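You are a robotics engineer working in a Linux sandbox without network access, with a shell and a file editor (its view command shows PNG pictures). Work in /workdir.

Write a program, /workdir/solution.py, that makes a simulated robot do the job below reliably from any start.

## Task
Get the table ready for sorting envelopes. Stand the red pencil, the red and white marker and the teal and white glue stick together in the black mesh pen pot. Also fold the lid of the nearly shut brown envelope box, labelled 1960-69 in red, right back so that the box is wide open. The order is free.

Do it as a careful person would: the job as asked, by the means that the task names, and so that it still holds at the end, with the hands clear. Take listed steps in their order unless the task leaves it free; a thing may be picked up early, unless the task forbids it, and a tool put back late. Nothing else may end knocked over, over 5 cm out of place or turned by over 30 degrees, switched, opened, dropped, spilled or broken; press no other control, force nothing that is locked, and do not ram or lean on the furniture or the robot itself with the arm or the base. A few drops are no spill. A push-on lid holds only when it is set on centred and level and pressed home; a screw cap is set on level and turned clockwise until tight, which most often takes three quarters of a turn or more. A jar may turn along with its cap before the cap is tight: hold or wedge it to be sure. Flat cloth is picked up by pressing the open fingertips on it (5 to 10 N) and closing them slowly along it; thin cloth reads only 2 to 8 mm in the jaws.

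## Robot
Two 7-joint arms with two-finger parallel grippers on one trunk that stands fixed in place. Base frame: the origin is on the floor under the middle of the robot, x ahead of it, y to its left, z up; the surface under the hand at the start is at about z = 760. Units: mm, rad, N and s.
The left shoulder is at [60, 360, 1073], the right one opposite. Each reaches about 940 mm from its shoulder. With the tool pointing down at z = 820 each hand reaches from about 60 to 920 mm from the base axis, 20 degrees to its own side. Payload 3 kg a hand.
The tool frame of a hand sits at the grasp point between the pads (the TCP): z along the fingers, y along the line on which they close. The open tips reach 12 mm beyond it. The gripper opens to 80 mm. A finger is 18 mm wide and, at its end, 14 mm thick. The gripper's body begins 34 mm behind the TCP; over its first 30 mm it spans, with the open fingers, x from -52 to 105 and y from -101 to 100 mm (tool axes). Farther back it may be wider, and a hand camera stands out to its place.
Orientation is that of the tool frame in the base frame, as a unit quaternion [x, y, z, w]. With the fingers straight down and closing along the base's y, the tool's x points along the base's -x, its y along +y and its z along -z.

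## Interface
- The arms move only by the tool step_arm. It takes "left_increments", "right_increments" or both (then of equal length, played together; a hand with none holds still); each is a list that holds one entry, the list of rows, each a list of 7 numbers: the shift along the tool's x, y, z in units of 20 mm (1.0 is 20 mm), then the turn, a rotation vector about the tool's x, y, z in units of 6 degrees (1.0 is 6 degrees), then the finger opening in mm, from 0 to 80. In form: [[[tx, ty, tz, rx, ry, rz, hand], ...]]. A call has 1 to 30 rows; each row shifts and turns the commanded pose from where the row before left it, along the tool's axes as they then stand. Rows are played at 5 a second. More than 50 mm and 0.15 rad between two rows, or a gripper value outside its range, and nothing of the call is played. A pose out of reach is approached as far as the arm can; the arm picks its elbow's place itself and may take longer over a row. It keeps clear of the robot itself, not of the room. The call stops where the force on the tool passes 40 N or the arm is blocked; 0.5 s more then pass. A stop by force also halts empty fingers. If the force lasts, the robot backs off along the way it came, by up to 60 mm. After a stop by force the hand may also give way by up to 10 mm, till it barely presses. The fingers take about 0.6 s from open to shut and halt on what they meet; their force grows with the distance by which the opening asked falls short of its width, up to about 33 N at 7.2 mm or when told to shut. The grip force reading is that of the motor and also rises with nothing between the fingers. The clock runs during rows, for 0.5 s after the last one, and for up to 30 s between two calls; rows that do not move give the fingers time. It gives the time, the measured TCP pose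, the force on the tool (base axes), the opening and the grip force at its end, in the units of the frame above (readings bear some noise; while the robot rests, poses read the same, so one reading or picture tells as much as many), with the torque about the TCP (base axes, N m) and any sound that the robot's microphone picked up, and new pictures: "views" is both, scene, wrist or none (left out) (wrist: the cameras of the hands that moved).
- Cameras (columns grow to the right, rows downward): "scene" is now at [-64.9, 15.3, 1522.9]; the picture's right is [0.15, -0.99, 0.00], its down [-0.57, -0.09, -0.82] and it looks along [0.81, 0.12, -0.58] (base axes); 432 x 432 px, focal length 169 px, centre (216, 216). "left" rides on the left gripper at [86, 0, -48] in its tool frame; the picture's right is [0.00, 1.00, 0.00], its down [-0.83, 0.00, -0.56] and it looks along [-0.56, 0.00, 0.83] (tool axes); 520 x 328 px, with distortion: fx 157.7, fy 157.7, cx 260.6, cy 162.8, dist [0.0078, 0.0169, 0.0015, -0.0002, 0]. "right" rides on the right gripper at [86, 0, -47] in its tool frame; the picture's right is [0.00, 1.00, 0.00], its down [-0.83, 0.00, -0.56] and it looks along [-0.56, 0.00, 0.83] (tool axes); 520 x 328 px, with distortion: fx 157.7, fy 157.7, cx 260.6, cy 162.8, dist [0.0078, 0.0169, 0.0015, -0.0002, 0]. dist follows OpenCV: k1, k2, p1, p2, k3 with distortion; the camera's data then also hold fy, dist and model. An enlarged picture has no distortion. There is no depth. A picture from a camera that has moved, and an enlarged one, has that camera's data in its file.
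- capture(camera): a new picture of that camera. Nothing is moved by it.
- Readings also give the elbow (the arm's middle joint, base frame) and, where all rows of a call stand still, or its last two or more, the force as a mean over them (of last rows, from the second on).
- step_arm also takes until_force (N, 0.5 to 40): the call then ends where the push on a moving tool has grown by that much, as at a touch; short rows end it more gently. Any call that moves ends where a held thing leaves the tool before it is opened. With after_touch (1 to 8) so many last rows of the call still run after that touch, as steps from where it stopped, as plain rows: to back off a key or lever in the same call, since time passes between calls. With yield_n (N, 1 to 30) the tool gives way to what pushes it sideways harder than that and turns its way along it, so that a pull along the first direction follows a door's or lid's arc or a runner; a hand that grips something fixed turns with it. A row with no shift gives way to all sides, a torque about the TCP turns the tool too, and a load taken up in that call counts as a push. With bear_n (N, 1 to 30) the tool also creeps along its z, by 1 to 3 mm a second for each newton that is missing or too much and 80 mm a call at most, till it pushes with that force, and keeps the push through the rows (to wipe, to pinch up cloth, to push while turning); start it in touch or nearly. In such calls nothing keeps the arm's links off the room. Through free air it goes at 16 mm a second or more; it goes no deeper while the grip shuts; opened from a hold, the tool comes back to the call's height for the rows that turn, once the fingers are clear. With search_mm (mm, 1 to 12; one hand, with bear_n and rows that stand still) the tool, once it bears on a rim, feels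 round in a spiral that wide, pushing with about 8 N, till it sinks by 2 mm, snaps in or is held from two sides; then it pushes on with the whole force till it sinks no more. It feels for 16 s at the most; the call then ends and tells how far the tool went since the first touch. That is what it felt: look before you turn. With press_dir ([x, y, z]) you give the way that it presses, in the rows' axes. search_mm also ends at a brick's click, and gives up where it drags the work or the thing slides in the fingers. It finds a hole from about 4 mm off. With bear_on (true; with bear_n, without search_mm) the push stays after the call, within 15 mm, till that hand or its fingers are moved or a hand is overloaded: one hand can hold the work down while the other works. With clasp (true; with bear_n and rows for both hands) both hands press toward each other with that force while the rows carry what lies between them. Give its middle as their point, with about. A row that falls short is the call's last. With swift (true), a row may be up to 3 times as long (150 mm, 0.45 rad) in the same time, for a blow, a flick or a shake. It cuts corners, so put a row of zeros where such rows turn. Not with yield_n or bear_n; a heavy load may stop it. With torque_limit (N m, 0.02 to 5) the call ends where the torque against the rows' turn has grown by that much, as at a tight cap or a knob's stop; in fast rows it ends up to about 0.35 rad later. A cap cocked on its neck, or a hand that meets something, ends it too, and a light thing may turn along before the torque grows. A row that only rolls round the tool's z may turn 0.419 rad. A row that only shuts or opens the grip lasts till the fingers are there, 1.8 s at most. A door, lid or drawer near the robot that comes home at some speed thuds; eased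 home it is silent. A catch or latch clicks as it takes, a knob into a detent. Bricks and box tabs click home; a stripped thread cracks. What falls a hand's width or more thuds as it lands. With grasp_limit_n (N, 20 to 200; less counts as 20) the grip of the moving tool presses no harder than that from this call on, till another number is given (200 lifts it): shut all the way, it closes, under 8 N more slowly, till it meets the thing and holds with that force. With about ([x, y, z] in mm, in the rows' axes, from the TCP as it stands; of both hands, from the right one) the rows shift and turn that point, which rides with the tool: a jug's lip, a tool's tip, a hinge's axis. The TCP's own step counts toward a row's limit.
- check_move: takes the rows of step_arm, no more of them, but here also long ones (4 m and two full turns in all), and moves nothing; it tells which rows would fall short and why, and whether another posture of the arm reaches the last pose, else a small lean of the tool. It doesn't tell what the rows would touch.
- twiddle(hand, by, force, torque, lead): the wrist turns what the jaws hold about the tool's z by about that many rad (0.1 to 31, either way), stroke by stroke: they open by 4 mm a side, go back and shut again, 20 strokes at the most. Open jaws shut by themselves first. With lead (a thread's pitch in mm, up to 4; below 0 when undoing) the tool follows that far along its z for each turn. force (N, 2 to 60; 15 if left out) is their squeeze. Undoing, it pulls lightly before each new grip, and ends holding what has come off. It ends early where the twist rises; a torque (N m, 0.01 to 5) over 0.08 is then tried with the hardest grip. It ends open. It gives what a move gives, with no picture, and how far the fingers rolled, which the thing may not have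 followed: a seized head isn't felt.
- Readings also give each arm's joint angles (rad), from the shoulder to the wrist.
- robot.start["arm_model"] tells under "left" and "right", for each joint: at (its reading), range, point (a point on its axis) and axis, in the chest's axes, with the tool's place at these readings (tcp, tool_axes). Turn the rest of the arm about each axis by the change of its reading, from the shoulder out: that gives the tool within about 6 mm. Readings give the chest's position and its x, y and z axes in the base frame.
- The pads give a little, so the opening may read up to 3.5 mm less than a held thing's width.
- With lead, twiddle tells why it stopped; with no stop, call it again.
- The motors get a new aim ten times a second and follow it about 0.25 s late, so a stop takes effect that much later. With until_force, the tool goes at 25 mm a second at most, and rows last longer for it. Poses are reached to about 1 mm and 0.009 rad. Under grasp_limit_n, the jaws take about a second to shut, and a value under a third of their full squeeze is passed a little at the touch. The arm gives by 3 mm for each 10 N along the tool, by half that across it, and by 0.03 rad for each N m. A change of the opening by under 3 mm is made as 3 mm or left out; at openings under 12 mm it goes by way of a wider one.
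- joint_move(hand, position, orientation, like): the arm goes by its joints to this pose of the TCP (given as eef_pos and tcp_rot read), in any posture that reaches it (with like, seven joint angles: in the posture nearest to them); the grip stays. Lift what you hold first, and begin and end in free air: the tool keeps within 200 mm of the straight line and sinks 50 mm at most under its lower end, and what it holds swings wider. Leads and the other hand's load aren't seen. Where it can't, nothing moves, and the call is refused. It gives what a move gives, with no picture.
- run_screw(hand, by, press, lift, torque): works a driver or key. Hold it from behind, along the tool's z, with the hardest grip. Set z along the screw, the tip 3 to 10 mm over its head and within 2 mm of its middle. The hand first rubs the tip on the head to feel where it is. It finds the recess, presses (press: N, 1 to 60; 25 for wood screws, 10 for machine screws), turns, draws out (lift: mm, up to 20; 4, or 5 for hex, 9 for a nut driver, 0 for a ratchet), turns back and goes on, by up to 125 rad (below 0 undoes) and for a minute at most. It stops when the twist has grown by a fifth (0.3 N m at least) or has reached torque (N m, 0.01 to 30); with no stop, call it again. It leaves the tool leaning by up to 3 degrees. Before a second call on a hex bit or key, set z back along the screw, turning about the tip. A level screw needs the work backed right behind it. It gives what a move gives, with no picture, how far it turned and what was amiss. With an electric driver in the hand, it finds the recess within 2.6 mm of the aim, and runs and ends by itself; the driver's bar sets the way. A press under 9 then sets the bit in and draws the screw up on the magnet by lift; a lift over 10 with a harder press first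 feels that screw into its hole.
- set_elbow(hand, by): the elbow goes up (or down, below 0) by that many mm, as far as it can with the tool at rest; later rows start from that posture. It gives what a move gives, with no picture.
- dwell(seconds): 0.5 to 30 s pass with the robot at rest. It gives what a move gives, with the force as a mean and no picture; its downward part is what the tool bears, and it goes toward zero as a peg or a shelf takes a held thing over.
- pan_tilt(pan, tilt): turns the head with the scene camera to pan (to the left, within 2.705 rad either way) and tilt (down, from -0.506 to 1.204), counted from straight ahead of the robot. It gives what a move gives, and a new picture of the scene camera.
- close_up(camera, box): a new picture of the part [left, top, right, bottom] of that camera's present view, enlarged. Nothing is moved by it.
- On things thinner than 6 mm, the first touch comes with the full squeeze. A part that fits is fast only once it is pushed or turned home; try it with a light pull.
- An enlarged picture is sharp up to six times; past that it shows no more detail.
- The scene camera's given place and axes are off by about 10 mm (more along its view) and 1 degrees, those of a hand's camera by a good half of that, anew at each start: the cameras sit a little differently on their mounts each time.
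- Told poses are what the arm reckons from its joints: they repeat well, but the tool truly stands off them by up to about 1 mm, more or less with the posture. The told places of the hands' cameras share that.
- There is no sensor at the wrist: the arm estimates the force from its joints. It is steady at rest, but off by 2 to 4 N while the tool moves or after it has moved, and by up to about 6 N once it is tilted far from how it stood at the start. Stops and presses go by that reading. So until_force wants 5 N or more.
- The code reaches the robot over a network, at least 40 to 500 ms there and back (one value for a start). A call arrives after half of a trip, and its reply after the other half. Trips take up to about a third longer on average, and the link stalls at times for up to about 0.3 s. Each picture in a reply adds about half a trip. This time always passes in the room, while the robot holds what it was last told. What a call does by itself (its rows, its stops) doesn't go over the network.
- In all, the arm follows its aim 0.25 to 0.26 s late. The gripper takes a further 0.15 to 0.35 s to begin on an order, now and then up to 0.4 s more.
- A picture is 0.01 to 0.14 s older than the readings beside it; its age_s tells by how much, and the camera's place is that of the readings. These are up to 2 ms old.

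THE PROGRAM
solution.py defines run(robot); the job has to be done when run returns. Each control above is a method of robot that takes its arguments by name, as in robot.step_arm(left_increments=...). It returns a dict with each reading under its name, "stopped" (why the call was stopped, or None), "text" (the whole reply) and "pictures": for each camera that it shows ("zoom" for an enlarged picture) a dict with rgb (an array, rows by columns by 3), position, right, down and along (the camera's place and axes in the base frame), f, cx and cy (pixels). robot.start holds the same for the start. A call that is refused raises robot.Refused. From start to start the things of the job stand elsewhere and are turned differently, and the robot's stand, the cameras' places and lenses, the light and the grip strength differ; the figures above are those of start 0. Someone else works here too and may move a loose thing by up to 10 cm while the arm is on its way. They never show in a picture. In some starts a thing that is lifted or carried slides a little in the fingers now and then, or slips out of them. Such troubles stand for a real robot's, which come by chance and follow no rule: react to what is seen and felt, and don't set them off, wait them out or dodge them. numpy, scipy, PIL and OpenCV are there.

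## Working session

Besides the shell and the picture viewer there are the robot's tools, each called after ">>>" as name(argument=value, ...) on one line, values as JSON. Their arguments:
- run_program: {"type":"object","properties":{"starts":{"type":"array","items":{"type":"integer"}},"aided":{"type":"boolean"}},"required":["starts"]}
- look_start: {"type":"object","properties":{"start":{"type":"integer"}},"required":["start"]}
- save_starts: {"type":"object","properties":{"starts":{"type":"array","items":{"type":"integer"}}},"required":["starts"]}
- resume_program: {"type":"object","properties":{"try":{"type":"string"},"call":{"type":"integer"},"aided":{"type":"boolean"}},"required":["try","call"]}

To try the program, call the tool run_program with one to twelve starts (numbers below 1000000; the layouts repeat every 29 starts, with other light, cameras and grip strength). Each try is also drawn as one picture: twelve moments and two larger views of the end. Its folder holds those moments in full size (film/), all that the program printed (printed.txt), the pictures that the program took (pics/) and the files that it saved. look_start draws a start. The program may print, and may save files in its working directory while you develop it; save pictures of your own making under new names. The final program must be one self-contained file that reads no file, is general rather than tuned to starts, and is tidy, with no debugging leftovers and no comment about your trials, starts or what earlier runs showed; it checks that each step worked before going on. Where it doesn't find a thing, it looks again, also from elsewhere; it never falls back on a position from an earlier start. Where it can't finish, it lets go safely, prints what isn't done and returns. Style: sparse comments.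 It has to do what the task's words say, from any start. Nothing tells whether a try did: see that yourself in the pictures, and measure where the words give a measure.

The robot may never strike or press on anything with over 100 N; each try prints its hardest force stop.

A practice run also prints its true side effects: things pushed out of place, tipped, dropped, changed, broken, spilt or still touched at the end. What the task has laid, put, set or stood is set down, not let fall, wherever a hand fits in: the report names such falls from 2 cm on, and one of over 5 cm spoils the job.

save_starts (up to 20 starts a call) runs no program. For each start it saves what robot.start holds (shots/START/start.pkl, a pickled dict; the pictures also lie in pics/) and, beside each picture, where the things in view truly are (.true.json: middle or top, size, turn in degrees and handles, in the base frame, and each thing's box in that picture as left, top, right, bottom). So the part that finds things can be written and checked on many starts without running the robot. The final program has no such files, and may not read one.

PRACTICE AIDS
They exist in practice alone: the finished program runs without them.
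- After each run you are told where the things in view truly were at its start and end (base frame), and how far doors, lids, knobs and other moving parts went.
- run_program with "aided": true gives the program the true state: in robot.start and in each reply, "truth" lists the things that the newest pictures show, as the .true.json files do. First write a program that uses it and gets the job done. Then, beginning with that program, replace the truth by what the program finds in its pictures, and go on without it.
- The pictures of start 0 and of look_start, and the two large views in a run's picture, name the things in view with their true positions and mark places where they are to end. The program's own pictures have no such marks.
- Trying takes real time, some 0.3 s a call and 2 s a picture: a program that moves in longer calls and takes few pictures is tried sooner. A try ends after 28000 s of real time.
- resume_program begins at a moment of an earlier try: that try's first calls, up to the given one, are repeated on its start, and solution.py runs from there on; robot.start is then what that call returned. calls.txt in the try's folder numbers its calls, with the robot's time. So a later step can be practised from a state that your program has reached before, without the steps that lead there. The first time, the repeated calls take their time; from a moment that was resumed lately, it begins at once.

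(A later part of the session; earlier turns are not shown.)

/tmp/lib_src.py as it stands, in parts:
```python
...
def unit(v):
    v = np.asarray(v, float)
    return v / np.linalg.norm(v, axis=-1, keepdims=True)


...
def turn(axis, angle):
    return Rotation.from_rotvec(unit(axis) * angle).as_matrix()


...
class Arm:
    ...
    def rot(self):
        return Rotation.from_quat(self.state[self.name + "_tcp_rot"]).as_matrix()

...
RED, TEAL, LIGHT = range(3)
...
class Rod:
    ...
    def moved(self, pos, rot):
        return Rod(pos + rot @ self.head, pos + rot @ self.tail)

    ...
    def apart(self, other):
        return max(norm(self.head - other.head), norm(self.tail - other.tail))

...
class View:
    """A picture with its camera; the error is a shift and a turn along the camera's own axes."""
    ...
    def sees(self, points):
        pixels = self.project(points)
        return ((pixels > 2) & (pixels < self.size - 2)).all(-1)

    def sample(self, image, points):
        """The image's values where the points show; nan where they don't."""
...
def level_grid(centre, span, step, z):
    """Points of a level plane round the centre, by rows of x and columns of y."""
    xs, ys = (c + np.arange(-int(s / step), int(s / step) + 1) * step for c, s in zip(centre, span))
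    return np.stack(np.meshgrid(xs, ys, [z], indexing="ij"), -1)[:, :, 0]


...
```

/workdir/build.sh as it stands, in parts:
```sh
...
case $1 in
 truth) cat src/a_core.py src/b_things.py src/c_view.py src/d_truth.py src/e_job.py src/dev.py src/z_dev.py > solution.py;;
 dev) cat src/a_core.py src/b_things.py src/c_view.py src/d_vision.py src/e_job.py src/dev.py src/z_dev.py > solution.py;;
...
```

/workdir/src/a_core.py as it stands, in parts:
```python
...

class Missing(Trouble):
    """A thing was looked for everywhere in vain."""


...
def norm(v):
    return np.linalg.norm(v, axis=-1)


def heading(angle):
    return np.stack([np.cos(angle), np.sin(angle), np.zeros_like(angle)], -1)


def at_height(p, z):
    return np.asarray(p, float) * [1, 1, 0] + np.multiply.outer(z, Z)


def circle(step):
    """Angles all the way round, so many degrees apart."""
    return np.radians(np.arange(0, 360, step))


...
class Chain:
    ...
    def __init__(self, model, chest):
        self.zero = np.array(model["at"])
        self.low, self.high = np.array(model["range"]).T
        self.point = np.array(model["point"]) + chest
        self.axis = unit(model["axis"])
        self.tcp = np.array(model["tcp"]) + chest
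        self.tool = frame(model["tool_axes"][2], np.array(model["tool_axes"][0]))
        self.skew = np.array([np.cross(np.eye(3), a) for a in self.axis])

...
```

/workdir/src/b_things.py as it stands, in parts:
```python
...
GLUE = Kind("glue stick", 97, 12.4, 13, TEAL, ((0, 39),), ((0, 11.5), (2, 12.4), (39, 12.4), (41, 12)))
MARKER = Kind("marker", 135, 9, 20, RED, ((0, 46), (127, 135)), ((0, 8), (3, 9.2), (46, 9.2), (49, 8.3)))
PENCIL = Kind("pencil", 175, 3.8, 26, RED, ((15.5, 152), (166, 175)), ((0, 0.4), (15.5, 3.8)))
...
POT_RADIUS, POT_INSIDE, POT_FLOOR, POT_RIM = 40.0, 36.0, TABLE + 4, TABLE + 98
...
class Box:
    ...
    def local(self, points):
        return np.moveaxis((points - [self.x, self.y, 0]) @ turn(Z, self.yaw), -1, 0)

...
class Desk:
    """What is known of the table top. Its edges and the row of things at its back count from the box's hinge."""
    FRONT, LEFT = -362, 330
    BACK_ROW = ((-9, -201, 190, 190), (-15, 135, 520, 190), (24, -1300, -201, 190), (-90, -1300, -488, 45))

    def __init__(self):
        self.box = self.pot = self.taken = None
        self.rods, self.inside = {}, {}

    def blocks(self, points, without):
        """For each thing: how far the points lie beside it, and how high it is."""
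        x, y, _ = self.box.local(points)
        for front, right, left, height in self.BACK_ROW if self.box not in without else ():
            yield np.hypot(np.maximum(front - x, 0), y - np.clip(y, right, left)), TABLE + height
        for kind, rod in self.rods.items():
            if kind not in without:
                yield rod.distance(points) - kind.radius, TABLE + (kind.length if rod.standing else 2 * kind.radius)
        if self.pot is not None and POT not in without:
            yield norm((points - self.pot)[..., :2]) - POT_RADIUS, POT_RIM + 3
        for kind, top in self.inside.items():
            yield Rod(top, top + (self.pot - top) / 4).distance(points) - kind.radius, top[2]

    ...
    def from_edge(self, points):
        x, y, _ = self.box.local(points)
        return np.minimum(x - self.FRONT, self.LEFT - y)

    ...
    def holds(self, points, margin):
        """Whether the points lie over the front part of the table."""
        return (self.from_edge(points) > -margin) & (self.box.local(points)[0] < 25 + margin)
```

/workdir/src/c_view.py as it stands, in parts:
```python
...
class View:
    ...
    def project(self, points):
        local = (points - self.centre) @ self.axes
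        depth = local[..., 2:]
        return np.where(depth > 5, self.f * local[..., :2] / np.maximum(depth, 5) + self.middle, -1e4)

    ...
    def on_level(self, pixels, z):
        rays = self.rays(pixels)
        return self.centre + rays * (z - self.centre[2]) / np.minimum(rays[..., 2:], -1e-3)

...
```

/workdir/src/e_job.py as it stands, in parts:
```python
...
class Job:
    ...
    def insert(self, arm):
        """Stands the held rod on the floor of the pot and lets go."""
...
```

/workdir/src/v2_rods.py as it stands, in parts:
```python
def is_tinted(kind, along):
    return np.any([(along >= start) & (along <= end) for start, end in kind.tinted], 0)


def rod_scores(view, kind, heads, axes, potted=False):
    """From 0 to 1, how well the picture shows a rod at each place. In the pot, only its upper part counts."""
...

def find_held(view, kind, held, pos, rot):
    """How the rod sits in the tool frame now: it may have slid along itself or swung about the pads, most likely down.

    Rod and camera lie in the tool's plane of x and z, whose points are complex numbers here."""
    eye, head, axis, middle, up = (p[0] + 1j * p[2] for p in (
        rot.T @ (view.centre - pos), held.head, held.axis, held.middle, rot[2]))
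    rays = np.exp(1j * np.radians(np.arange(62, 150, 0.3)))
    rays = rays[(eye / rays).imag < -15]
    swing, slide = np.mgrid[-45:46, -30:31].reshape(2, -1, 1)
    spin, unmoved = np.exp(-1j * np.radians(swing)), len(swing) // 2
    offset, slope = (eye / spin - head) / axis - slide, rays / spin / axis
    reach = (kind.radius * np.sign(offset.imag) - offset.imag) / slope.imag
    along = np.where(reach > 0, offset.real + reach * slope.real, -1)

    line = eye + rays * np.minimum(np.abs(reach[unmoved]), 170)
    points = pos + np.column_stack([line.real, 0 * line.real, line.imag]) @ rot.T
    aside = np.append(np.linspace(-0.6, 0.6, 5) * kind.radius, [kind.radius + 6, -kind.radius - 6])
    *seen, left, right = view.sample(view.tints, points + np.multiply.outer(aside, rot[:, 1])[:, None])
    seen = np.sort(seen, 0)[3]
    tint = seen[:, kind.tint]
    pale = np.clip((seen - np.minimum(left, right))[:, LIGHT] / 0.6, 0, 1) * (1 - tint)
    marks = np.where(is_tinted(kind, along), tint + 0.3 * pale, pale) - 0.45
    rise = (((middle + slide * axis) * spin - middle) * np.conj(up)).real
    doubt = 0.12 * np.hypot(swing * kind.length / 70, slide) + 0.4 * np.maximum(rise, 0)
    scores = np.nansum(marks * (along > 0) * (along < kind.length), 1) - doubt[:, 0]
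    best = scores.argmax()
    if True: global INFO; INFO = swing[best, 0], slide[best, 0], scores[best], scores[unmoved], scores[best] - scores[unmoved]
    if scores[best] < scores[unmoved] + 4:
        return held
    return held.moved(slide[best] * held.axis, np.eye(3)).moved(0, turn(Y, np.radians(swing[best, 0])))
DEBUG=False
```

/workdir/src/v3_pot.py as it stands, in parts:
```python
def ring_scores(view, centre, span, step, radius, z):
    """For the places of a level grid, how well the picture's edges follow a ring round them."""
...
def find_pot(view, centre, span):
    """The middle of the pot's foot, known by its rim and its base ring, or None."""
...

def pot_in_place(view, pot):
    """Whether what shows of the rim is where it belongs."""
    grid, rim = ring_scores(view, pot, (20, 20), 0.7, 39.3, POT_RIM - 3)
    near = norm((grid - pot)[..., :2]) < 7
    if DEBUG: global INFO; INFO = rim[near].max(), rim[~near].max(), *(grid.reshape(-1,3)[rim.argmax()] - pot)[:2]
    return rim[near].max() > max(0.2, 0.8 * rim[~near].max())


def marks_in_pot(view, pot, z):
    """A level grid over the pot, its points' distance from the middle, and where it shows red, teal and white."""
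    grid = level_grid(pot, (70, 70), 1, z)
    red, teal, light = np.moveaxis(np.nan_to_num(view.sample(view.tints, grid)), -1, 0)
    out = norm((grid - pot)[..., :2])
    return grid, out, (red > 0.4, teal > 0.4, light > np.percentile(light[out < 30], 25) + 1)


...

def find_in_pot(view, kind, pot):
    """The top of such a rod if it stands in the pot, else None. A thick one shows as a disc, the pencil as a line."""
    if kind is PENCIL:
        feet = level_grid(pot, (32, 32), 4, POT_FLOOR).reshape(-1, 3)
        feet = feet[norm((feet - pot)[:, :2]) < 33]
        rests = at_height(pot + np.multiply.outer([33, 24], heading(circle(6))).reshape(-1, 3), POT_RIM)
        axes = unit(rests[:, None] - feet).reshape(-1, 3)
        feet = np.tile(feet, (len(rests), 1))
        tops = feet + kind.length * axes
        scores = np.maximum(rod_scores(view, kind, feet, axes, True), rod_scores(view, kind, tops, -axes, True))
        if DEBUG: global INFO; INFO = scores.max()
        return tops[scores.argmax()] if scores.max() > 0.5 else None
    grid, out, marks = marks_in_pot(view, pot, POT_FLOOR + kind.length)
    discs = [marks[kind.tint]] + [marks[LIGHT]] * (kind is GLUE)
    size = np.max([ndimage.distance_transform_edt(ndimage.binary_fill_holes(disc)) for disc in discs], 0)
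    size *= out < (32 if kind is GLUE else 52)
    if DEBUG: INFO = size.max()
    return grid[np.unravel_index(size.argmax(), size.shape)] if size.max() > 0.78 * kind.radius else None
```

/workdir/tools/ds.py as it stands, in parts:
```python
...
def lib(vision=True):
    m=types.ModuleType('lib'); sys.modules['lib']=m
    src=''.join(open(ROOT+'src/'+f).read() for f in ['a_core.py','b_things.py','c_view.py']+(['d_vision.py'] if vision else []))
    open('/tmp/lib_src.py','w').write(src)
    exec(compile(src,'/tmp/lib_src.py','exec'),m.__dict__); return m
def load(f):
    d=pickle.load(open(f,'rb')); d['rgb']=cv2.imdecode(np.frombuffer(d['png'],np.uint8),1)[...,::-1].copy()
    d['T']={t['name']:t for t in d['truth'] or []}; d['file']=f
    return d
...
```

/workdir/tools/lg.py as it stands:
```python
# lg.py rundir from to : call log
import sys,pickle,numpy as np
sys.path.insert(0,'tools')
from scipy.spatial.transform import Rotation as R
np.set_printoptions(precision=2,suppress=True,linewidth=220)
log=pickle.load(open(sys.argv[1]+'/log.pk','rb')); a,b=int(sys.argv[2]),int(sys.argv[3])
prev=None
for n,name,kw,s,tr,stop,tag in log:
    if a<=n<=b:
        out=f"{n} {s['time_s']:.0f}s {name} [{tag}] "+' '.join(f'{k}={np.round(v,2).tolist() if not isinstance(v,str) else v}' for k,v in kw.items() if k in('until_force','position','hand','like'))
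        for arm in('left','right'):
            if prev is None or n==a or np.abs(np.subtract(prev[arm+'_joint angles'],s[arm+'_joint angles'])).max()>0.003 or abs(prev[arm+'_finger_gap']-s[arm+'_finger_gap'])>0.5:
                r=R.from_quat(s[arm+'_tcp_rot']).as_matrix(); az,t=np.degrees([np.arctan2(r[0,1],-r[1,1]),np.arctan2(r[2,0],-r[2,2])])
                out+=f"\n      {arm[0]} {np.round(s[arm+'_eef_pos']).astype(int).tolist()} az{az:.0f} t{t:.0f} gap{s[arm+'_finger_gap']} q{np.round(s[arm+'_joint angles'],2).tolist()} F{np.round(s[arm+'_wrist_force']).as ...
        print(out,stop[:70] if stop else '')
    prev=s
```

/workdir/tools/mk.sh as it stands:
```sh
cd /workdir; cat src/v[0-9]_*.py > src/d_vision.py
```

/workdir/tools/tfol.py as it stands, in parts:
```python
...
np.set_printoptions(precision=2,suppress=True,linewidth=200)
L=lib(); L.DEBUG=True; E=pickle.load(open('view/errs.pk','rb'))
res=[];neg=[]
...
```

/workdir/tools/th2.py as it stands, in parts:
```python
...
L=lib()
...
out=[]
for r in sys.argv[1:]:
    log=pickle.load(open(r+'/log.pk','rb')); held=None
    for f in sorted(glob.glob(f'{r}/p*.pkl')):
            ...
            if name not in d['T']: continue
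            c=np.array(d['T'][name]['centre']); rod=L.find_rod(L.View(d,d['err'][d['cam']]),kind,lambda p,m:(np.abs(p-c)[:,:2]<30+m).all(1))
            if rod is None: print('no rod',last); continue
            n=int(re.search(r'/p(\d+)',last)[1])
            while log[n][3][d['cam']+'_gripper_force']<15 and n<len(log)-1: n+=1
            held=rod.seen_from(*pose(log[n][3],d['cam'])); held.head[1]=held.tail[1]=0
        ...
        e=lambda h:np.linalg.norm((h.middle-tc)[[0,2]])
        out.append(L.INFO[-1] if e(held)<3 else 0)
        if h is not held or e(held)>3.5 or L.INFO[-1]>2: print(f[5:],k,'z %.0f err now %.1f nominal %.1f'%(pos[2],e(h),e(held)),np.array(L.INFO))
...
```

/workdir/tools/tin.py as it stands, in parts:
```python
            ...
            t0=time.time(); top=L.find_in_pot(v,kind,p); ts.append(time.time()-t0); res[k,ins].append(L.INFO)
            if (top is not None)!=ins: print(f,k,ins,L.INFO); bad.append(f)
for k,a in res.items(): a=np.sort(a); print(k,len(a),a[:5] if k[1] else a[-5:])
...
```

View /workdir/view/m.png

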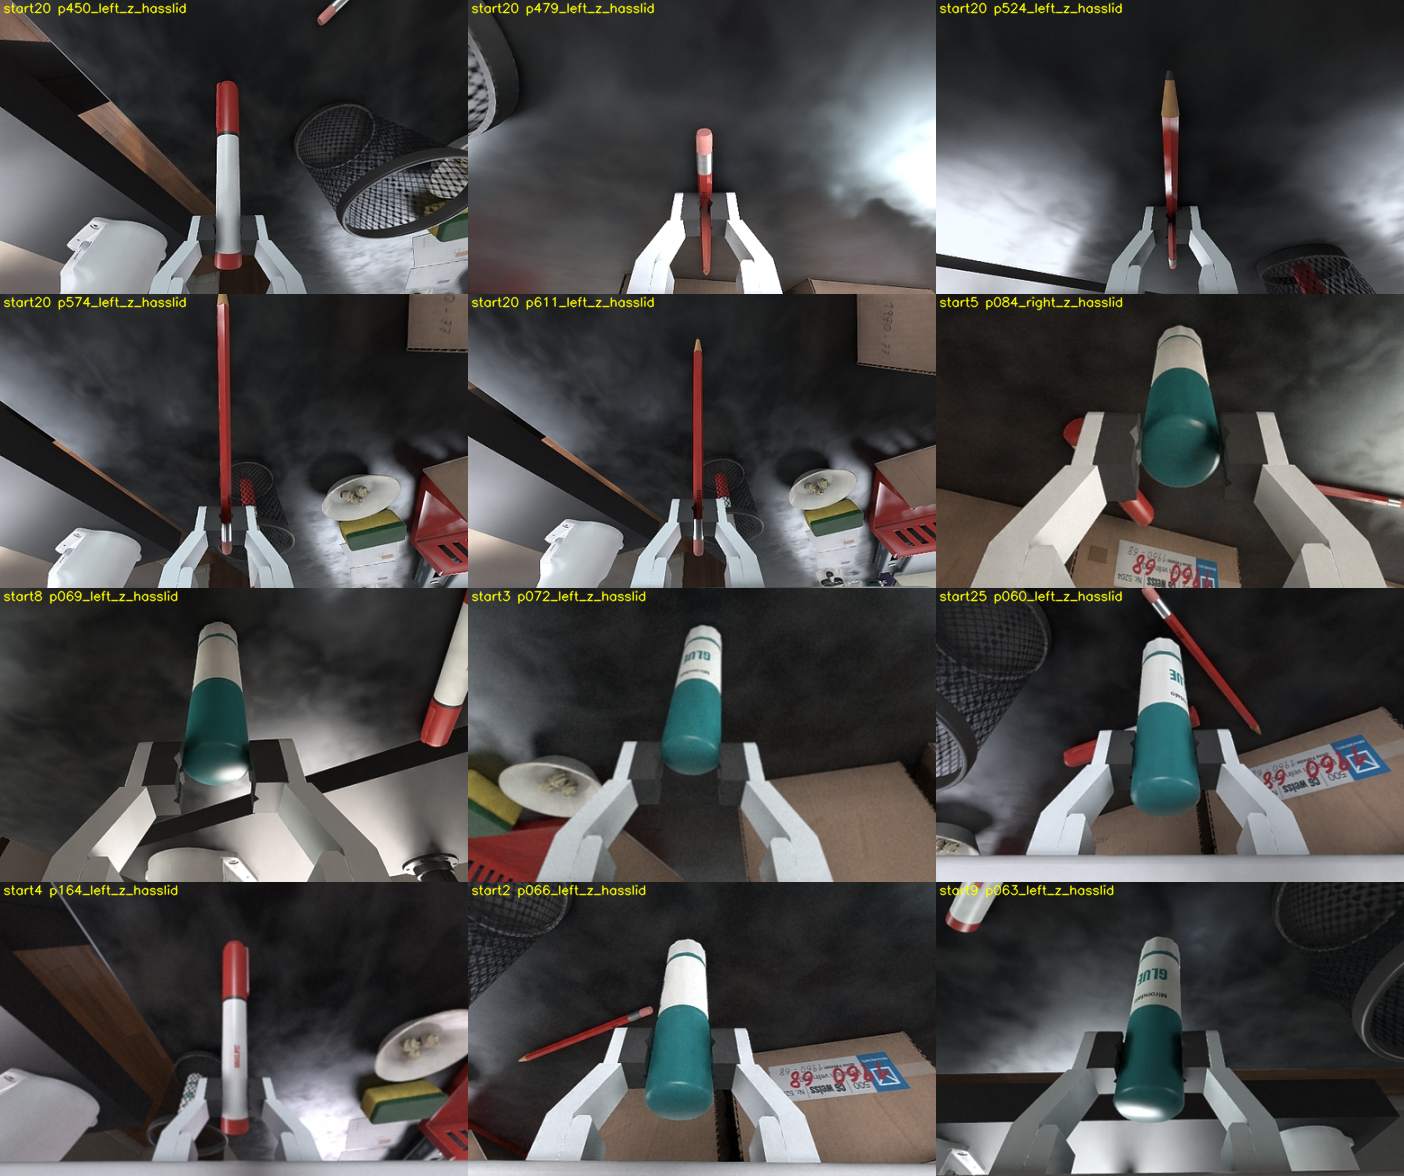

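```bash
cd /workdir && python - <<'EOF'
p='src/v2_rods.py'; s=open(p).read()
a=s.index('def find_held'); b=s.index('DEBUG=False')
s=s[:a]+'''def find_held(view, kind, held, pos, rot):
    """How the rod sits in the tool frame now: it may have slid along itself or swung about the pads, most likely down.

    Rod and camera lie in the tool's plane of x and z, whose points are complex numbers here."""
    eye, head, axis, middle, up = (p[0] + 1j * p[2] for p in (
        rot.T @ (view.centre - pos), held.head, held.axis, held.middle, rot[2]))
    rays = np.exp(1j * np.radians(np.arange(62, 168, 0.3)))
    swing, slide = np.mgrid[-45:46, -30:31].reshape(2, -1, 1)
    spin, unmoved = np.exp(-1j * np.radians(swing)), len(swing) // 2
    offset, slope = (eye / spin - head) / axis - slide, rays / spin / axis
    sides = np.sort([(edge - offset.imag) / slope.imag for edge in (-kind.radius, kind.radius)], 0)
    ends = np.sort([(edge - offset.real) / slope.real for edge in (0.5, kind.length - 0.5)], 0)
    reach = np.maximum(sides[0], ends[0])
    meets = (reach > 0) & (reach + 2 < np.minimum(sides[1], ends[1]))

    line = eye + rays * np.minimum(np.abs(sides[0, unmoved]), 170)
    points = pos + np.column_stack([line.real, 0 * line.real, line.imag]) @ rot.T
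    aside = np.append(np.linspace(-0.6, 0.6, 5) * kind.radius, [kind.radius + 6, -kind.radius - 6])
    *seen, left, right = view.sample(view.tints, points + np.multiply.outer(aside, rot[:, 1])[:, None])
    seen = np.sort(seen, 0)[3]
    tint = seen[:, kind.tint]
    pale = np.clip((seen - np.minimum(left, right))[:, LIGHT] / 0.6, 0, 1) * (1 - tint)
    pale = np.where((eye / rays).imag < -15, pale, 0.45 * (1 - tint))  # says nothing between the fingers
    marks = np.where(is_tinted(kind, offset.real + reach * slope.real), tint + 0.3 * pale, pale) - 0.45
    rise = (((middle + slide * axis) * spin - middle) * np.conj(up)).real
    doubt = 0.12 * np.hypot(swing * kind.length / 70, slide) + 0.4 * np.maximum(rise, 0)
    scores = np.nansum(marks * meets, 1) - doubt[:, 0]
    best = scores.argmax()
    if True: global INFO; INFO = swing[best, 0], slide[best, 0], scores[best], scores[unmoved], scores[best] - scores[unmoved]
    if scores[best] < scores[unmoved] + 5:
        return held
    return held.moved(slide[best] * held.axis, np.eye(3)).moved(0, turn(Y, np.radians(swing[best, 0])))
'''+s[b:]
open(p,'w').write(s)
p='tools/th2.py'; s=open(p).read()
s=s.replace("while log[n][3][d['cam']+'_gripper_force']<15 and n<len(log)-1: n+=1","while log[n][3][d['cam']+'_finger_gap']>2*kind.radius+5 and n<len(log)-1: n+=1")
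s=s.replace("c=np.array(d['T'][name]['centre']); rod","c=np.array(d['T'][name]['centre']);  rod")
s=s.replace("        out.append(","""        if e(held)<3:
            for j,prior in enumerate([held.moved(-15*L.unit(held.middle),np.eye(3)),held.moved(0,L.turn(L.Y,.2))]):
                I=L.INFO; sim.setdefault((k,j),[]).append(L.find_held(v,kind,prior,pos,rot).apart(held)); L.INFO=I
        out.append(""").replace("out=[]","out=[]; sim={}")
s+="\nfor k,a in sim.items(): print(k,len(a),np.percentile(a,[50,80,100]))\n"
open(p,'w').write(s)
EOF
sh tools/mk.sh; time python tools/th2.py runs/014* runs/015*
```

```text
015_start1/p162_right_z_hasslid.pkl pencil z 896 err now 2.1 nominal 2.1 [ -2.   -2.  112.4 108.7   3.6]
015_start2/p066_left_z_hasslid.pkl glue z 863 err now 5.6 nominal 5.6 [-1.   0.  61.9 60.9  1. ]
015_start2/p125_left_z_hasslid.pkl marker z 874 err now 4.5 nominal 4.5 [ -2.    1.  115.7 113.7   2. ]
015_start20/p450_left_z_hasslid.pkl marker z 873 err now 44.8 nominal 48.9 [ 7.  12.  85.  49.7 35.2]
015_start20/p479_left_z_hasslid.pkl pencil z 773 err now 243.7 nominal 210.4 [  7.  -30.   -7.3 -21.5  14.2]
015_start20/p482_left_z_hasslid.pkl pencil z 793 err now 243.3 nominal 209.5 [  8.  -30.   -8.8 -25.9  17. ]
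015_start20/p524_left_z_hasslid.pkl pencil z 772 err now 5.7 nominal 15.2 [43.  24.  81.  72.5  8.5]
015_start20/p527_left_z_hasslid.pkl pencil z 797 err now 5.0 nominal 16.0 [42.  21.  77.6 72.   5.6]
015_start20/p574_left_z_hasslid.pkl pencil z 883 err now 15.5 nominal 12.7 [  3.  -26.  127.5  86.2  41.3]
015_start20/p577_left_z_hasslid.pkl pencil z 1024 err now 18.4 nominal 11.6 [  2.  -29.  120.5  78.7  41.8]
015_start20/p580_left_z_hasslid.pkl pencil z 860 err now 17.8 nominal 9.9 [ -1.  -28.  124.2  83.4  40.8]
015_start20/p611_left_z_hasslid.pkl pencil z 895 err now 423.8 nominal 423.8 [ 0.   1.  23.9 22.4  1.4]
015_start25/p148_left_z_hasslid.pkl marker z 928 err now 1.4 nominal 1.4 [ 0.  -2.  88.2 86.1  2.1]
015_start3/p072_left_z_hasslid.pkl glue z 864 err now 2.7 nominal 20.4 [ 2.  18.  52.6 16.8 35.8]
015_start4/p164_left_z_hasslid.pkl marker z 873 err now 2.0 nominal 2.0 [-4.  -1.  85.9 82.5  3.4]
015_start5/p084_right_z_hasslid.pkl glue z 862 err now 12.3 nominal 22.1 [ 3.  10.  40.4 26.7 13.7]
015_start7/p191_right_z_hasslid.pkl marker z 860 err now 0.2 nominal 0.2 [ -1.    1.  136.5 134.1   2.4]
015_start7/p223_left_z_hasslid.pkl pencil z 895 err now 2.0 nominal 2.0 [ -5.  -13.   99.3  96.2   3.1]
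015_start7/p225_left_z_hasslid.pkl pencil z 1069 err now 21.7 nominal 0.5 [ -7.  -21.   96.3  89.6   6.7]
015_start7/p234_left_z_hasslid.pkl pencil z 1069 err now 22.7 nominal 0.5 [ -7.  -22.   96.1  89.9   6.2]
015_start8/p069_left_z_hasslid.pkl glue z 864 err now 10.0 nominal 20.5 [-1.  11.  51.4 31.8 19.6]
015_start8/p164_left_z_hasslid.pkl marker z 872 err now 0.5 nominal 0.5 [ -2.    1.  126.5 123.7   2.8]
015_start8/p223_left_z_hasslid.pkl pencil z 928 err now 9.5 nominal 9.5 [  0.    0.  127.1 127.1   0. ]
015_start8/p226_left_z_hasslid.pkl pencil z 1026 err now 10.1 nominal 10.1 [  0.    6.  114.8 113.6   1.3]
015_start8/p229_left_z_hasslid.pkl pencil z 861 err now 9.8 nominal 9.8 [  0.    1.  122.1 121.9   0.2]
59 [2.1 2.4 2.8 3.1 3.4 3.6 6.2 6.7]
('glue', 0) 13 [ 3.5  3.9 41.8]
('glue', 1) 13 [ 3.7 16.6 40.3]
('marker', 0) 12 [ 4.4  6.6 13.3]
('marker', 1) 12 [1.4 3.5 7.3]
('pencil', 0) 14 [ 5.8 12.6 19.5]
('pencil', 1) 14 [ 4.4 12.5 26.7]
real	0m39.772s
user	0m49.963s
sys	0m1.712s
```

```bash
cd /workdir && sed -i "s/log=pickle.load(open(r+'\/log.pk','rb')); held=None/log={e[0]:e for e in pickle.load(open(r+'\/log.pk','rb'))}; held=None/; s/while log\[n\]\[3\]\[d\['cam'\]+'_finger_gap'\]>2\*kind.radius+5 and n<len(log)-1/while (n not in log or log[n][3][d['cam']+'_finger_gap']>2*kind.radius+5) and n<max(log)/" tools/th2.py && python tools/th2.py runs/015_start20 runs/015_start8; python tools/lg.py runs/015_start8 212 226 | grep -v "^      r" | cut -c1-150; python - <<'EOF'
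import sys; sys.path.insert(0,'tools')
from ds import *
for n in ('p215','p217','p223','p225','p226','p229'):
    for f in glob.glob(f'runs/015_start8/{n}*'): print(f,load(f)['T'].get('pencil'))
EOF
```

```text
015_start20/p450_left_z_hasslid.pkl marker z 873 err now 1.3 nominal 7.0 [-7.  -2.  84.  75.2  8.8]
015_start20/p482_left_z_hasslid.pkl pencil z 793 err now 2.1 nominal 2.1 [ 0.   2.  57.7 53.2  4.5]
015_start20/p524_left_z_hasslid.pkl pencil z 772 err now 1.1 nominal 1.1 [  1.    3.  100.1  95.5   4.6]
015_start20/p574_left_z_hasslid.pkl pencil z 883 err now 2.4 nominal 2.4 [ -4.   -2.  129.5 126.1   3.4]
015_start20/p577_left_z_hasslid.pkl pencil z 1024 err now 4.7 nominal 4.7 [ -4.   -4.  122.5 118.8   3.7]
015_start20/p580_left_z_hasslid.pkl pencil z 860 err now 4.7 nominal 8.6 [ -8.   -4.  125.3 116.7   8.6]
015_start8/p069_left_z_hasslid.pkl glue z 864 err now 10.0 nominal 20.5 [-1.  11.  51.4 31.8 19.6]
015_start8/p164_left_z_hasslid.pkl marker z 872 err now 0.5 nominal 0.5 [ -2.    1.  126.5 123.7   2.8]
015_start8/p223_left_z_hasslid.pkl pencil z 928 err now 9.5 nominal 9.5 [  0.    0.  127.1 127.1   0. ]
015_start8/p226_left_z_hasslid.pkl pencil z 1026 err now 10.1 nominal 10.1 [  0.    6.  114.8 113.6   1.3]
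015_start8/p229_left_z_hasslid.pkl pencil z 861 err now 9.8 nominal 9.8 [  0.    1.  122.1 121.9   0.2]
18 [0.  0.4 0.8 1.7 2.8 3.4 4.5 4.6]
('pencil', 0) 8 [ 9.2 18.9 34.9]
('pencil', 1) 8 [ 3.7  4.3 29.7]
('glue', 0) 2 [2.5 3.1 3.5]
('glue', 1) 2 [2.2 2.3 2.3]
('marker', 0) 1 [5.4 5.4 5.4]
('marker', 1) 1 [5.1 5.1 5.1]
212 357s step_arm [closeon-pencil] until_force=7
      l [446, 31, 813] az-150 t26 gap29.2 q[0.47, 0.44, 0.14, 2.2, 0.51, 0.77, 0.71] F[1, 0, 0]
213 357s close_up [lookagain-pencil]  
214 359s step_arm [closeon-pencil] until_force=7
      l [447, 31, 779] az-150 t26 gap29.2 q[0.46, 0.52, 0.15, 2.18, 0.52, 0.72, 0.68] F[1, -1, 0] 
215 359s close_up [lookagain-pencil]  
216 361s step_arm [closeon-pencil] until_force=6.0
      l [447, 31, 775] az-150 t26 gap29.2 q[0.47, 0.54, 0.15, 2.17, 0.52, 0.72, 0.68] F[0, -1, 0] 
217 363s step_arm [closeon-pencil] 
      l [447, 31, 775] az-150 t26 gap6.8 q[0.47, 0.54, 0.15, 2.17, 0.52, 0.72, 0.68] F[0, -1, 0] 
218 363s check_move [carry]  
219 363s check_move [carry]  
220 363s check_move [carry]  
221 363s check_move [carry]  
222 370s step_arm [carry] 
      l [366, -148, 928] az60 t0 gap6.8 q[0.54, 0.36, 0.51, 2.04, -0.24, 0.81, -0.9] F[2, -1, -1] 
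223 370s close_up [hasslid]  
224 373s step_arm [comeover] 
      l [336, -196, 1026] az60 t-64 gap6.8 q[-0.02, 0.36, 1.02, 2.13, 1.24, 0.76, -2.15] F[2, -2, 0] 
225 373s close_up [insert]  
226 373s close_up [hasslid]  
runs/015_start8/p215_left_z_lookagain-pencil.pkl {'name': 'pencil', 'centre': [395.0, 1.0, 764.0], 'size': [172.0, 8.0, 8.0], 'yaw': -150.0, 'tilt': 0, 'foot_top_z': [760.0, 768.0]}
runs/015_start8/p223_left_z_hasslid.pkl {'name': 'pencil', 'centre': [390.0, -105.0, 891.0], 'size': [172.0, 8.0, 8.0], 'yaw': 61.0, 'tilt': 26, 'foot_top_z': [850.0, 932.0]}
runs/015_start8/p225_left_z_insert.pkl {'name': 'pencil', 'centre': [330.0, -206.0, 965.0], 'size': [172.0, 8.0, 8.0], 'yaw': 180.0, 'tilt': 90, 'foot_top_z': [879.0, 1051.0]}
runs/015_start8/p226_left_z_hasslid.pkl {'name': 'pencil', 'centre': [330.0, -206.0, 966.0], 'size': [172.0, 8.0, 8.0], 'yaw': 180.0, 'tilt': 90, 'foot_top_z': [880.0, 1052.0]}
runs/015_start8/p229_left_z_hasslid.pkl {'name': 'pencil', 'centre': [390.0, 1.0, 822.0], 'size': [172.0, 8.0, 8.0], 'yaw': 0.0, 'tilt': 28, 'foot_top_z': [778.0, 866.0]}
```

```bash
cd /workdir && python - <<'EOF'
def sub(p,a,b):
    s=open(p).read(); assert s.count(a)==1,(p,a,s.count(a)); open(p,'w').write(s.replace(a,b))
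def between(p,a,b,new):
    s=open(p).read(); i=s.index(a); j=s.index(b,i); open(p,'w').write(s[:i]+new+s[j:])
A='src/a_core.py'; B='src/b_things.py'; E='src/e_job.py'; V2='src/v2_rods.py'; V3='src/v3_pot.py'
sub(A,'''class Missing(Trouble):
    """A thing was looked for everywhere in vain."""''','''class DeadEnd(Trouble):
    """Every way of doing a step was tried or ruled out."""''')
sub(A,'''        self.point = np.array(model["point"]) + chest
''','''        self.low[2], self.high[2] = -1.1, 1.1  # keeps the upper arm from twisting round
        self.point = np.array(model["point"]) + chest
''')
sub(B,"    BACK_ROW = ((-9, -201, 190, 190), (-15, 135, 520, 190), (24, -1300, -201, 190), (-90, -1300, -488, 45))",
"    BACK_ROW = ((-15, 135, 520, 190), (-1, -175, 0, 125), (24, -1300, -175, 190), (-90, -1300, -488, 45))")
sub(B,'''        for front, right, left, height in self.BACK_ROW if self.box not in without else ():''',
'''        lid = (-9, -5 if self.box.angle > 90 else -201, 195, 190)
        for front, right, left, height in (*self.BACK_ROW, lid) if self.box not in without else ():''')
sub(B,'''        """Whether the points lie over the front part of the table."""
        return (self.from_edge(points) > -margin) & (self.box.local(points)[0] < 25 + margin)''',
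'''        """Whether the points lie over the front part of the table, and not in the pot."""
        outside = self.pot is None or norm((points - self.pot)[..., :2]) > POT_RADIUS - margin
        return outside & (self.from_edge(points) > -margin) & (self.box.local(points)[0] < 25 + margin)''')
sub(V2,"    doubt = 0.12 * np.hypot(swing * kind.length / 70, slide) + 0.4 * np.maximum(rise, 0)",
"    steep = (axis * np.conj(up)).real ** 4\n    doubt = np.hypot(swing * kind.length / 600, slide * (0.5 - 0.4 * steep)) + 0.4 * np.maximum(rise, 0)")
sub(V2,"scores[unmoved] + 5:","scores[unmoved] + 2.5:")
between(V3,'def pot_in_place','def marks_in_pot','''def pot_has_moved(view, pot):
    """Whether the place of the rim is in view and the rim is not there."""
    if view.sees(at_height(pot, POT_RIM) + POT_RADIUS * heading(circle(10))).mean() < 0.35:
        return False
    grid, rim = ring_scores(view, pot, (20, 20), 0.7, 39.3, POT_RIM - 3)
    near = norm((grid - pot)[..., :2]) < 7
    if DEBUG: global INFO; INFO = rim[near].max(), rim[~near].max(), *(grid.reshape(-1,3)[rim.argmax()] - pot)[:2]
    return rim[near].max() < max(0.2, 0.8 * rim[~near].max())


''')
s=open(V3).read(); i=s.index('def find_in_pot')
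open(V3,'w').write(s[:i]+'''def find_in_pot(view, kind, pot):
    """The top of such a rod if it stands in the pot, else None. A thick one that does not lean shows as a disc."""
    if kind is not PENCIL:
        grid, out, marks = marks_in_pot(view, pot, POT_FLOOR + kind.length)
        discs = [marks[kind.tint]] + [marks[LIGHT]] * (kind is GLUE)
        size = np.max([ndimage.distance_transform_edt(ndimage.binary_fill_holes(disc)) for disc in discs], 0)
        size *= out < (32 if kind is GLUE else 52)
        if size.max() > 0.78 * kind.radius and not DEBUG:
            return grid[np.unravel_index(size.argmax(), size.shape)]
    play = POT_INSIDE + 1 - kind.radius
    feet = level_grid(pot, (play, play), 4, POT_FLOOR).reshape(-1, 3)
    feet = feet[norm((feet - pot)[:, :2]) < play]
    rests = at_height(pot + np.multiply.outer([play, 0.7 * play], heading(circle(6))).reshape(-1, 3), POT_RIM)
    axes = unit(rests[:, None] - feet).reshape(-1, 3)
    feet = np.tile(feet, (len(rests), 1))
    tops = feet + kind.length * axes
    scores = np.maximum(rod_scores(view, kind, feet, axes, True), rod_scores(view, kind, tops, -axes, True))
    if DEBUG: global INFO; INFO = scores.max(), size.max() / kind.radius if kind is not PENCIL else 0
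    return tops[scores.argmax()] if scores.max() > 0.5 else None
''')
EOF
sh tools/mk.sh; cat > tools/tin2.py <<'EOF'
import sys,time,re; sys.path.insert(0,'tools')
from ds import *
np.set_printoptions(precision=2,suppress=True,linewidth=200)
L=lib(); L.DEBUG=True
K={'glue':(L.GLUE,'glue stick'),'marker':(L.MARKER,'marker pen'),'pencil':(L.PENCIL,'pencil')}
res={(k,i):[] for k in K for i in (0,1)}; bad=[]; ts=[]
for r in sys.argv[1:]:
    fs=sorted(glob.glob(f'{r}/p*z_inspectpot.pkl'))
    for f in fs[:3]+fs[3:][-3:]:
        d=load(f)
        if 'pen pot' not in d['T']: continue
        v=L.View(d,d['err'][d['cam']]); c=np.array(d['T']['pen pot']['centre']); p=L.find_pot(v,c,(45,45))
        if p is None: print(f,'no pot',L.INFO); continue
        for k,(kind,name) in K.items():
            t=d['T'].get(name); ins=int(bool(t and np.linalg.norm((np.array(t['centre'])-c)[:2])<45 and t['centre'][2]>795))
            t0=time.time(); top=L.find_in_pot(v,kind,p); ts.append(time.time()-t0); res[k,ins].append(L.INFO)
            if (L.INFO[0]>0.5 or L.INFO[1]>0.78)!=ins: print(f,k,ins,np.array(L.INFO)); bad.append(f)
for k,a in res.items():
    a=np.array(a); print(k,len(a),'score',np.sort(a[:,0])[:6] if k[1] else np.sort(a[:,0])[-6:],'disc',np.sort(a[:,1])[:6] if k[1] else np.sort(a[:,1])[-6:])
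print(max(ts)); open('view/bad.txt','w').write(' '.join(bad))
EOF
time python tools/tin2.py runs/014* runs/015*; python tools/th2.py runs/014* runs/015*
```

```text
runs/014_start0/p159_right_z_inspectpot.pkl pencil 0 [0.66 0.  ]
runs/015_start1/p145_right_z_inspectpot.pkl pencil 0 [0.68 0.  ]
runs/015_start10/p145_right_z_inspectpot.pkl pencil 0 [0.58 0.  ]
runs/015_start10/p152_right_z_inspectpot.pkl pencil 0 [0.65 0.  ]
runs/015_start2/p139_right_z_inspectpot.pkl pencil 0 [0.69 0.  ]
runs/015_start25/p129_right_z_inspectpot.pkl marker 0 [0.5  0.81]
runs/015_start25/p162_right_z_inspectpot.pkl pencil 0 [0.63 0.  ]
runs/015_start3/p144_right_z_inspectpot.pkl pencil 0 [0.73 0.  ]
runs/015_start4/p178_right_z_inspectpot.pkl pencil 0 [0.71 0.  ]
runs/015_start5/p192_right_z_inspectpot.pkl pencil 0 [0.62 0.  ]
runs/015_start6/p153_right_z_inspectpot.pkl pencil 0 [0.68 0.  ]
runs/015_start6/p174_right_z_inspectpot.pkl pencil 0 [0.78 0.  ]
runs/015_start7/p203_right_z_inspectpot.pkl pencil 0 [0.73 0.  ]
runs/015_start8/p178_right_z_inspectpot.pkl pencil 0 [0.7 0. ]
runs/015_start8/p241_left_z_inspectpot.pkl pencil 0 [0.7 0. ]
runs/015_start9/p242_left_z_inspectpot.pkl pencil 0 [0.75 0.  ]
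runs/015_start9/p249_left_z_inspectpot.pkl pencil 0 [0.7 0. ]
runs/015_start9/p256_left_z_inspectpot.pkl pencil 0 [0.69 0.  ]
('glue', 0) 25 score [0.42 0.44 0.44 0.44 0.45 0.47] disc [0. 0. 0. 0. 0. 0.]
('glue', 1) 40 score [0.45 0.45 0.47 0.49 0.5  0.5 ] disc [0.81 0.81 0.81 0.81 0.82 0.84]
('marker', 0) 36 score [0.5 0.5 0.5 0.5 0.5 0.5] disc [0.   0.   0.   0.   0.78 0.81]
('marker', 1) 29 score [0.32 0.34 0.56 0.68 0.68 0.7 ] disc [0.75 0.79 0.8  0.92 0.94 0.94]
('pencil', 0) 55 score [0.7  0.71 0.73 0.73 0.75 0.78] disc [0. 0. 0. 0. 0. 0.]
('pencil', 1) 10 score [0.89 0.91 0.93 0.95 0.95 0.95] disc [0. 0. 0. 0. 0. 0.]
0.46848416328430176
015_start1/p162_right_z_hasslid.pkl pencil z 896 err now 4.3 nominal 2.1 [ -2.   -2.  112.  108.7   3.3]
015_start2/p066_left_z_hasslid.pkl glue z 863 err now 5.6 nominal 5.6 [-1.   0.  61.9 60.9  1. ]
015_start2/p125_left_z_hasslid.pkl marker z 874 err now 4.5 nominal 4.5 [ -2.    1.  115.6 113.7   1.9]
015_start20/p450_left_z_hasslid.pkl marker z 873 err now 1.3 nominal 7.0 [-7.  -2.  83.8 75.2  8.7]
015_start20/p482_left_z_hasslid.pkl pencil z 793 err now 1.2 nominal 2.1 [ 0.   2.  56.9 53.2  3.8]
015_start20/p524_left_z_hasslid.pkl pencil z 772 err now 0.8 nominal 1.1 [ 1.   2.  99.2 95.5  3.7]
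015_start20/p574_left_z_hasslid.pkl pencil z 883 err now 3.1 nominal 2.4 [ -4.   -2.  129.3 126.1   3.2]
015_start20/p577_left_z_hasslid.pkl pencil z 1024 err now 4.5 nominal 4.7 [ -4.   -4.  122.6 118.8   3.7]
015_start20/p580_left_z_hasslid.pkl pencil z 860 err now 4.7 nominal 8.6 [ -8.   -4.  124.8 116.7   8. ]
015_start25/p060_left_z_hasslid.pkl glue z 862 err now 2.7 nominal 2.7 [27.  -2.  61.6 59.5  2. ]
015_start3/p072_left_z_hasslid.pkl glue z 864 err now 2.7 nominal 20.4 [ 2.  18.  52.9 16.8 36.2]
015_start4/p164_left_z_hasslid.pkl marker z 873 err now 2.1 nominal 2.0 [-4.  -1.  85.8 82.5  3.3]
015_start5/p084_right_z_hasslid.pkl glue z 862 err now 12.3 nominal 22.1 [ 3.  10.  39.4 26.7 12.7]
015_start7/p191_right_z_hasslid.pkl marker z 860 err now 0.2 nominal 0.2 [ -1.    1.  136.3 134.1   2.2]
015_start7/p225_left_z_hasslid.pkl pencil z 1069 err now 21.7 nominal 0.5 [ -7.  -21.   96.6  89.6   7. ]
015_start7/p234_left_z_hasslid.pkl pencil z 1069 err now 22.7 nominal 0.5 [ -7.  -22.   96.5  89.9   6.6]
015_start8/p069_left_z_hasslid.pkl glue z 864 err now 10.0 nominal 20.5 [-1.  11.  51.6 31.8 19.8]
015_start8/p164_left_z_hasslid.pkl marker z 872 err now 1.3 nominal 0.5 [ -2.    1.  126.4 123.7   2.7]
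015_start8/p223_left_z_hasslid.pkl pencil z 928 err now 9.5 nominal 9.5 [  0.    0.  127.1 127.1   0. ]
015_start8/p226_left_z_hasslid.pkl pencil z 1026 err now 10.1 nominal 10.1 [  0.    6.  115.  113.6   1.4]
015_start8/p229_left_z_hasslid.pkl pencil z 861 err now 9.8 nominal 9.8 [  0.    0.  121.9 121.9   0. ]
59 [2.7 3.2 3.3 3.3 3.7 3.8 6.6 7. ]
('glue', 0) 13 [ 3.5  3.9 41.8]
('glue', 1) 13 [ 2.9  3.9 40.3]
('marker', 0) 12 [ 4.4  7.6 13.3]
('marker', 1) 12 [1.4 3.5 5.1]
('pencil', 0) 20 [ 8.2 16.9 34.9]
('pencil', 1) 20 [ 4.2  5.8 26.7]
real	0m52.252s
user	0m47.835s
sys	0m6.893s
```

```bash
cd /workdir && cat > tools/ed.py <<'EOF'
def sub(p,a,b):
    s=open(p).read(); assert s.count(a)==1,(p,a,s.count(a)); open(p,'w').write(s.replace(a,b))
def between(p,a,b,new):
    s=open(p).read(); assert s.count(a)==1,(p,a,s.count(a)); i=s.index(a); j=s.index(b,i+1) if b else len(s); open(p,'w').write(s[:i]+new+s[j:])
A='src/a_core.py'; B='src/b_things.py'; C='src/c_view.py'; E='src/e_job.py'; V1='src/v1_calib.py'; V2='src/v2_rods.py'; V3='src/v3_pot.py'; V4='src/v4_box.py'
EOF
python - <<'EOF'
import sys; sys.path.insert(0,'tools')
from ed import *
sub(V2,"np.hypot(swing * kind.length / 600, slide * (0.5 - 0.4 * steep))","np.hypot(swing * (0.2 + 0.25 * steep), slide * (0.5 - 0.4 * steep))")
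between(V3,'def find_in_pot',None,'''def find_in_pot(view, kind, pot):
    """The top of such a rod if it stands in the pot, else None. A thick one shows as a disc, the pencil as a line."""
    grid, out, marks = marks_in_pot(view, pot, POT_FLOOR + min(kind.length, MARKER.length))
    size = ndimage.distance_transform_edt(ndimage.binary_fill_holes(marks[kind.tint]))
    if kind is GLUE:
        size = np.maximum(size, ndimage.distance_transform_edt(ndimage.binary_fill_holes(marks[LIGHT])) - 3.5)
    size *= out < (32 if kind is GLUE else 52)
    disc = grid[np.unravel_index(size.argmax(), size.shape)] if size.max() > 6.2 else None
    if DEBUG: global INFO; INFO = 0, size.max()
    if kind is not PENCIL:
        return disc
    feet = level_grid(pot, (32, 32), 4, POT_FLOOR).reshape(-1, 3)
    feet = feet[norm((feet - pot)[:, :2]) < 33]
    rests = at_height(pot + np.multiply.outer([33, 24], heading(circle(6))).reshape(-1, 3), POT_RIM)
    axes = unit(rests[:, None] - feet).reshape(-1, 3)
    feet = np.tile(feet, (len(rests), 1))
    tops = feet + kind.length * axes
    scores = np.maximum(rod_scores(view, kind, feet, axes, True), rod_scores(view, kind, tops, -axes, True))
    if disc is not None:
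        scores *= norm(view.on_level(view.project(tops), disc[2]) - disc) > 14
    if DEBUG: INFO = scores.max(), 0
    return tops[scores.argmax()] if scores.max() > 0.6 else None
''')
sub('tools/tin2.py',"(L.INFO[0]>0.5 or L.INFO[1]>0.78)!=ins","(top is not None)!=ins")
sub('tools/tin2.py',"v=L.View(d,d['err'][d['cam']])","v=L.View(d,d['err'][d['cam']] if d['err'][d['cam']].any() else E[r,d['cam']])")
sub('tools/tin2.py',"L.DEBUG=True","L.DEBUG=True; E=pickle.load(open('view/errs.pk','rb'))")
EOF
sh tools/mk.sh; python tools/tin2.py runs/014* runs/015* & python tools/tin2.py runs/012* runs/013* > /tmp/o2; wait; cat /tmp/o2
```

```text
runs/014_start0/p159_right_z_inspectpot.pkl pencil 0 [0.66 0.  ]
runs/015_start1/p145_right_z_inspectpot.pkl pencil 0 [0.7 0. ]
runs/015_start10/p145_right_z_inspectpot.pkl pencil 0 [0.68 0.  ]
runs/015_start25/p126_right_z_inspectpot.pkl marker 0 [0. 7.]
runs/015_start25/p129_right_z_inspectpot.pkl marker 0 [0.   7.28]
runs/015_start4/p178_right_z_inspectpot.pkl pencil 0 [0.68 0.  ]
runs/015_start6/p153_right_z_inspectpot.pkl pencil 0 [0.7 0. ]
runs/015_start6/p174_right_z_inspectpot.pkl pencil 0 [0.7 0. ]
runs/015_start7/p203_right_z_inspectpot.pkl pencil 0 [0.61 0.  ]
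runs/015_start8/p178_right_z_inspectpot.pkl pencil 0 [0.65 0.  ]
runs/015_start8/p241_left_z_inspectpot.pkl pencil 0 [0.69 0.  ]
runs/015_start9/p242_left_z_inspectpot.pkl pencil 0 [0.62 0.  ]
runs/015_start9/p249_left_z_inspectpot.pkl pencil 0 [0.69 0.  ]
runs/015_start9/p256_left_z_inspectpot.pkl pencil 0 [0.67 0.  ]
('glue', 0) 25 score [0. 0. 0. 0. 0. 0.] disc [0. 0. 0. 0. 0. 0.]
('glue', 1) 40 score [0. 0. 0. 0. 0. 0.] disc [10.   10.05 10.05 10.05 10.2  10.44]
('marker', 0) 36 score [0. 0. 0. 0. 0. 0.] disc [0.   0.   0.   0.   7.   7.28]
('marker', 1) 29 score [0. 0. 0. 0. 0. 0.] disc [6.71 7.07 7.21 8.25 8.49 8.49]
('pencil', 0) 55 score [0.68 0.69 0.69 0.7  0.7  0.7 ] disc [0. 0. 0. 0. 0. 0.]
('pencil', 1) 10 score [0.89 0.91 0.91 0.95 0.96 0.96] disc [0. 0. 0. 0. 0. 0.]
0.4687490463256836
runs/012_start1/p130_left_z_inspectpot.pkl marker 0 [0.   8.49]
runs/012_start1/p491_right_z_inspectpot.pkl marker 0 [0.   8.94]
runs/012_start1/p504_right_z_inspectpot.pkl marker 0 [0.   8.54]
runs/012_start1/p517_right_z_inspectpot.pkl marker 0 [0.   8.54]
runs/012_start1/p517_right_z_inspectpot.pkl pencil 1 [0.59 0.  ]
runs/012_start15/p265_right_z_inspectpot.pkl pencil 0 [0.67 0.  ]
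runs/012_start26/p119_right_z_inspectpot.pkl pencil 0 [0.64 0.  ]
runs/012_start4/p295_right_z_inspectpot.pkl pencil 0 [0.7 0. ]
runs/012_start4/p322_right_z_inspectpot.pkl pencil 0 [0.69 0.  ]
runs/012_start4/p349_right_z_inspectpot.pkl pencil 0 [0.7 0. ]
runs/013_start10/p128_right_z_inspectpot.pkl pencil 0 [0.65 0.  ]
runs/013_start20/p128_right_z_inspectpot.pkl pencil 0 [0.67 0.  ]
runs/013_start20/p150_left_z_inspectpot.pkl pencil 0 [0.73 0.  ]
runs/013_start20/p179_right_z_inspectpot.pkl pencil 0 [0.61 0.  ]
runs/013_start25/p124_right_z_inspectpot.pkl pencil 0 [0.61 0.  ]
runs/013_start6/p126_right_z_inspectpot.pkl pencil 0 [0.75 0.  ]
runs/013_start7/p123_right_z_inspectpot.pkl pencil 0 [0.65 0.  ]
('glue', 0) 39 score [0. 0. 0. 0. 0. 0.] disc [0. 0. 0. 0. 0. 0.]
('glue', 1) 48 score [0. 0. 0. 0. 0. 0.] disc [10.   10.05 10.05 10.2  10.2  10.2 ]
('marker', 0) 49 score [0. 0. 0. 0. 0. 0.] disc [4.47 4.47 8.49 8.54 8.54 8.94]
('marker', 1) 38 score [0. 0. 0. 0. 0. 0.] disc [7.62 7.81 8.25 8.25 8.49 8.49]
('pencil', 0) 65 score [0.67 0.69 0.7  0.7  0.73 0.75] disc [0. 0. 0. 0. 0. 0.]
('pencil', 1) 22 score [0.59 0.63 0.65 0.81 0.89 0.9 ] disc [0. 0. 0. 0. 0. 0.]
0.49767613410949707
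```

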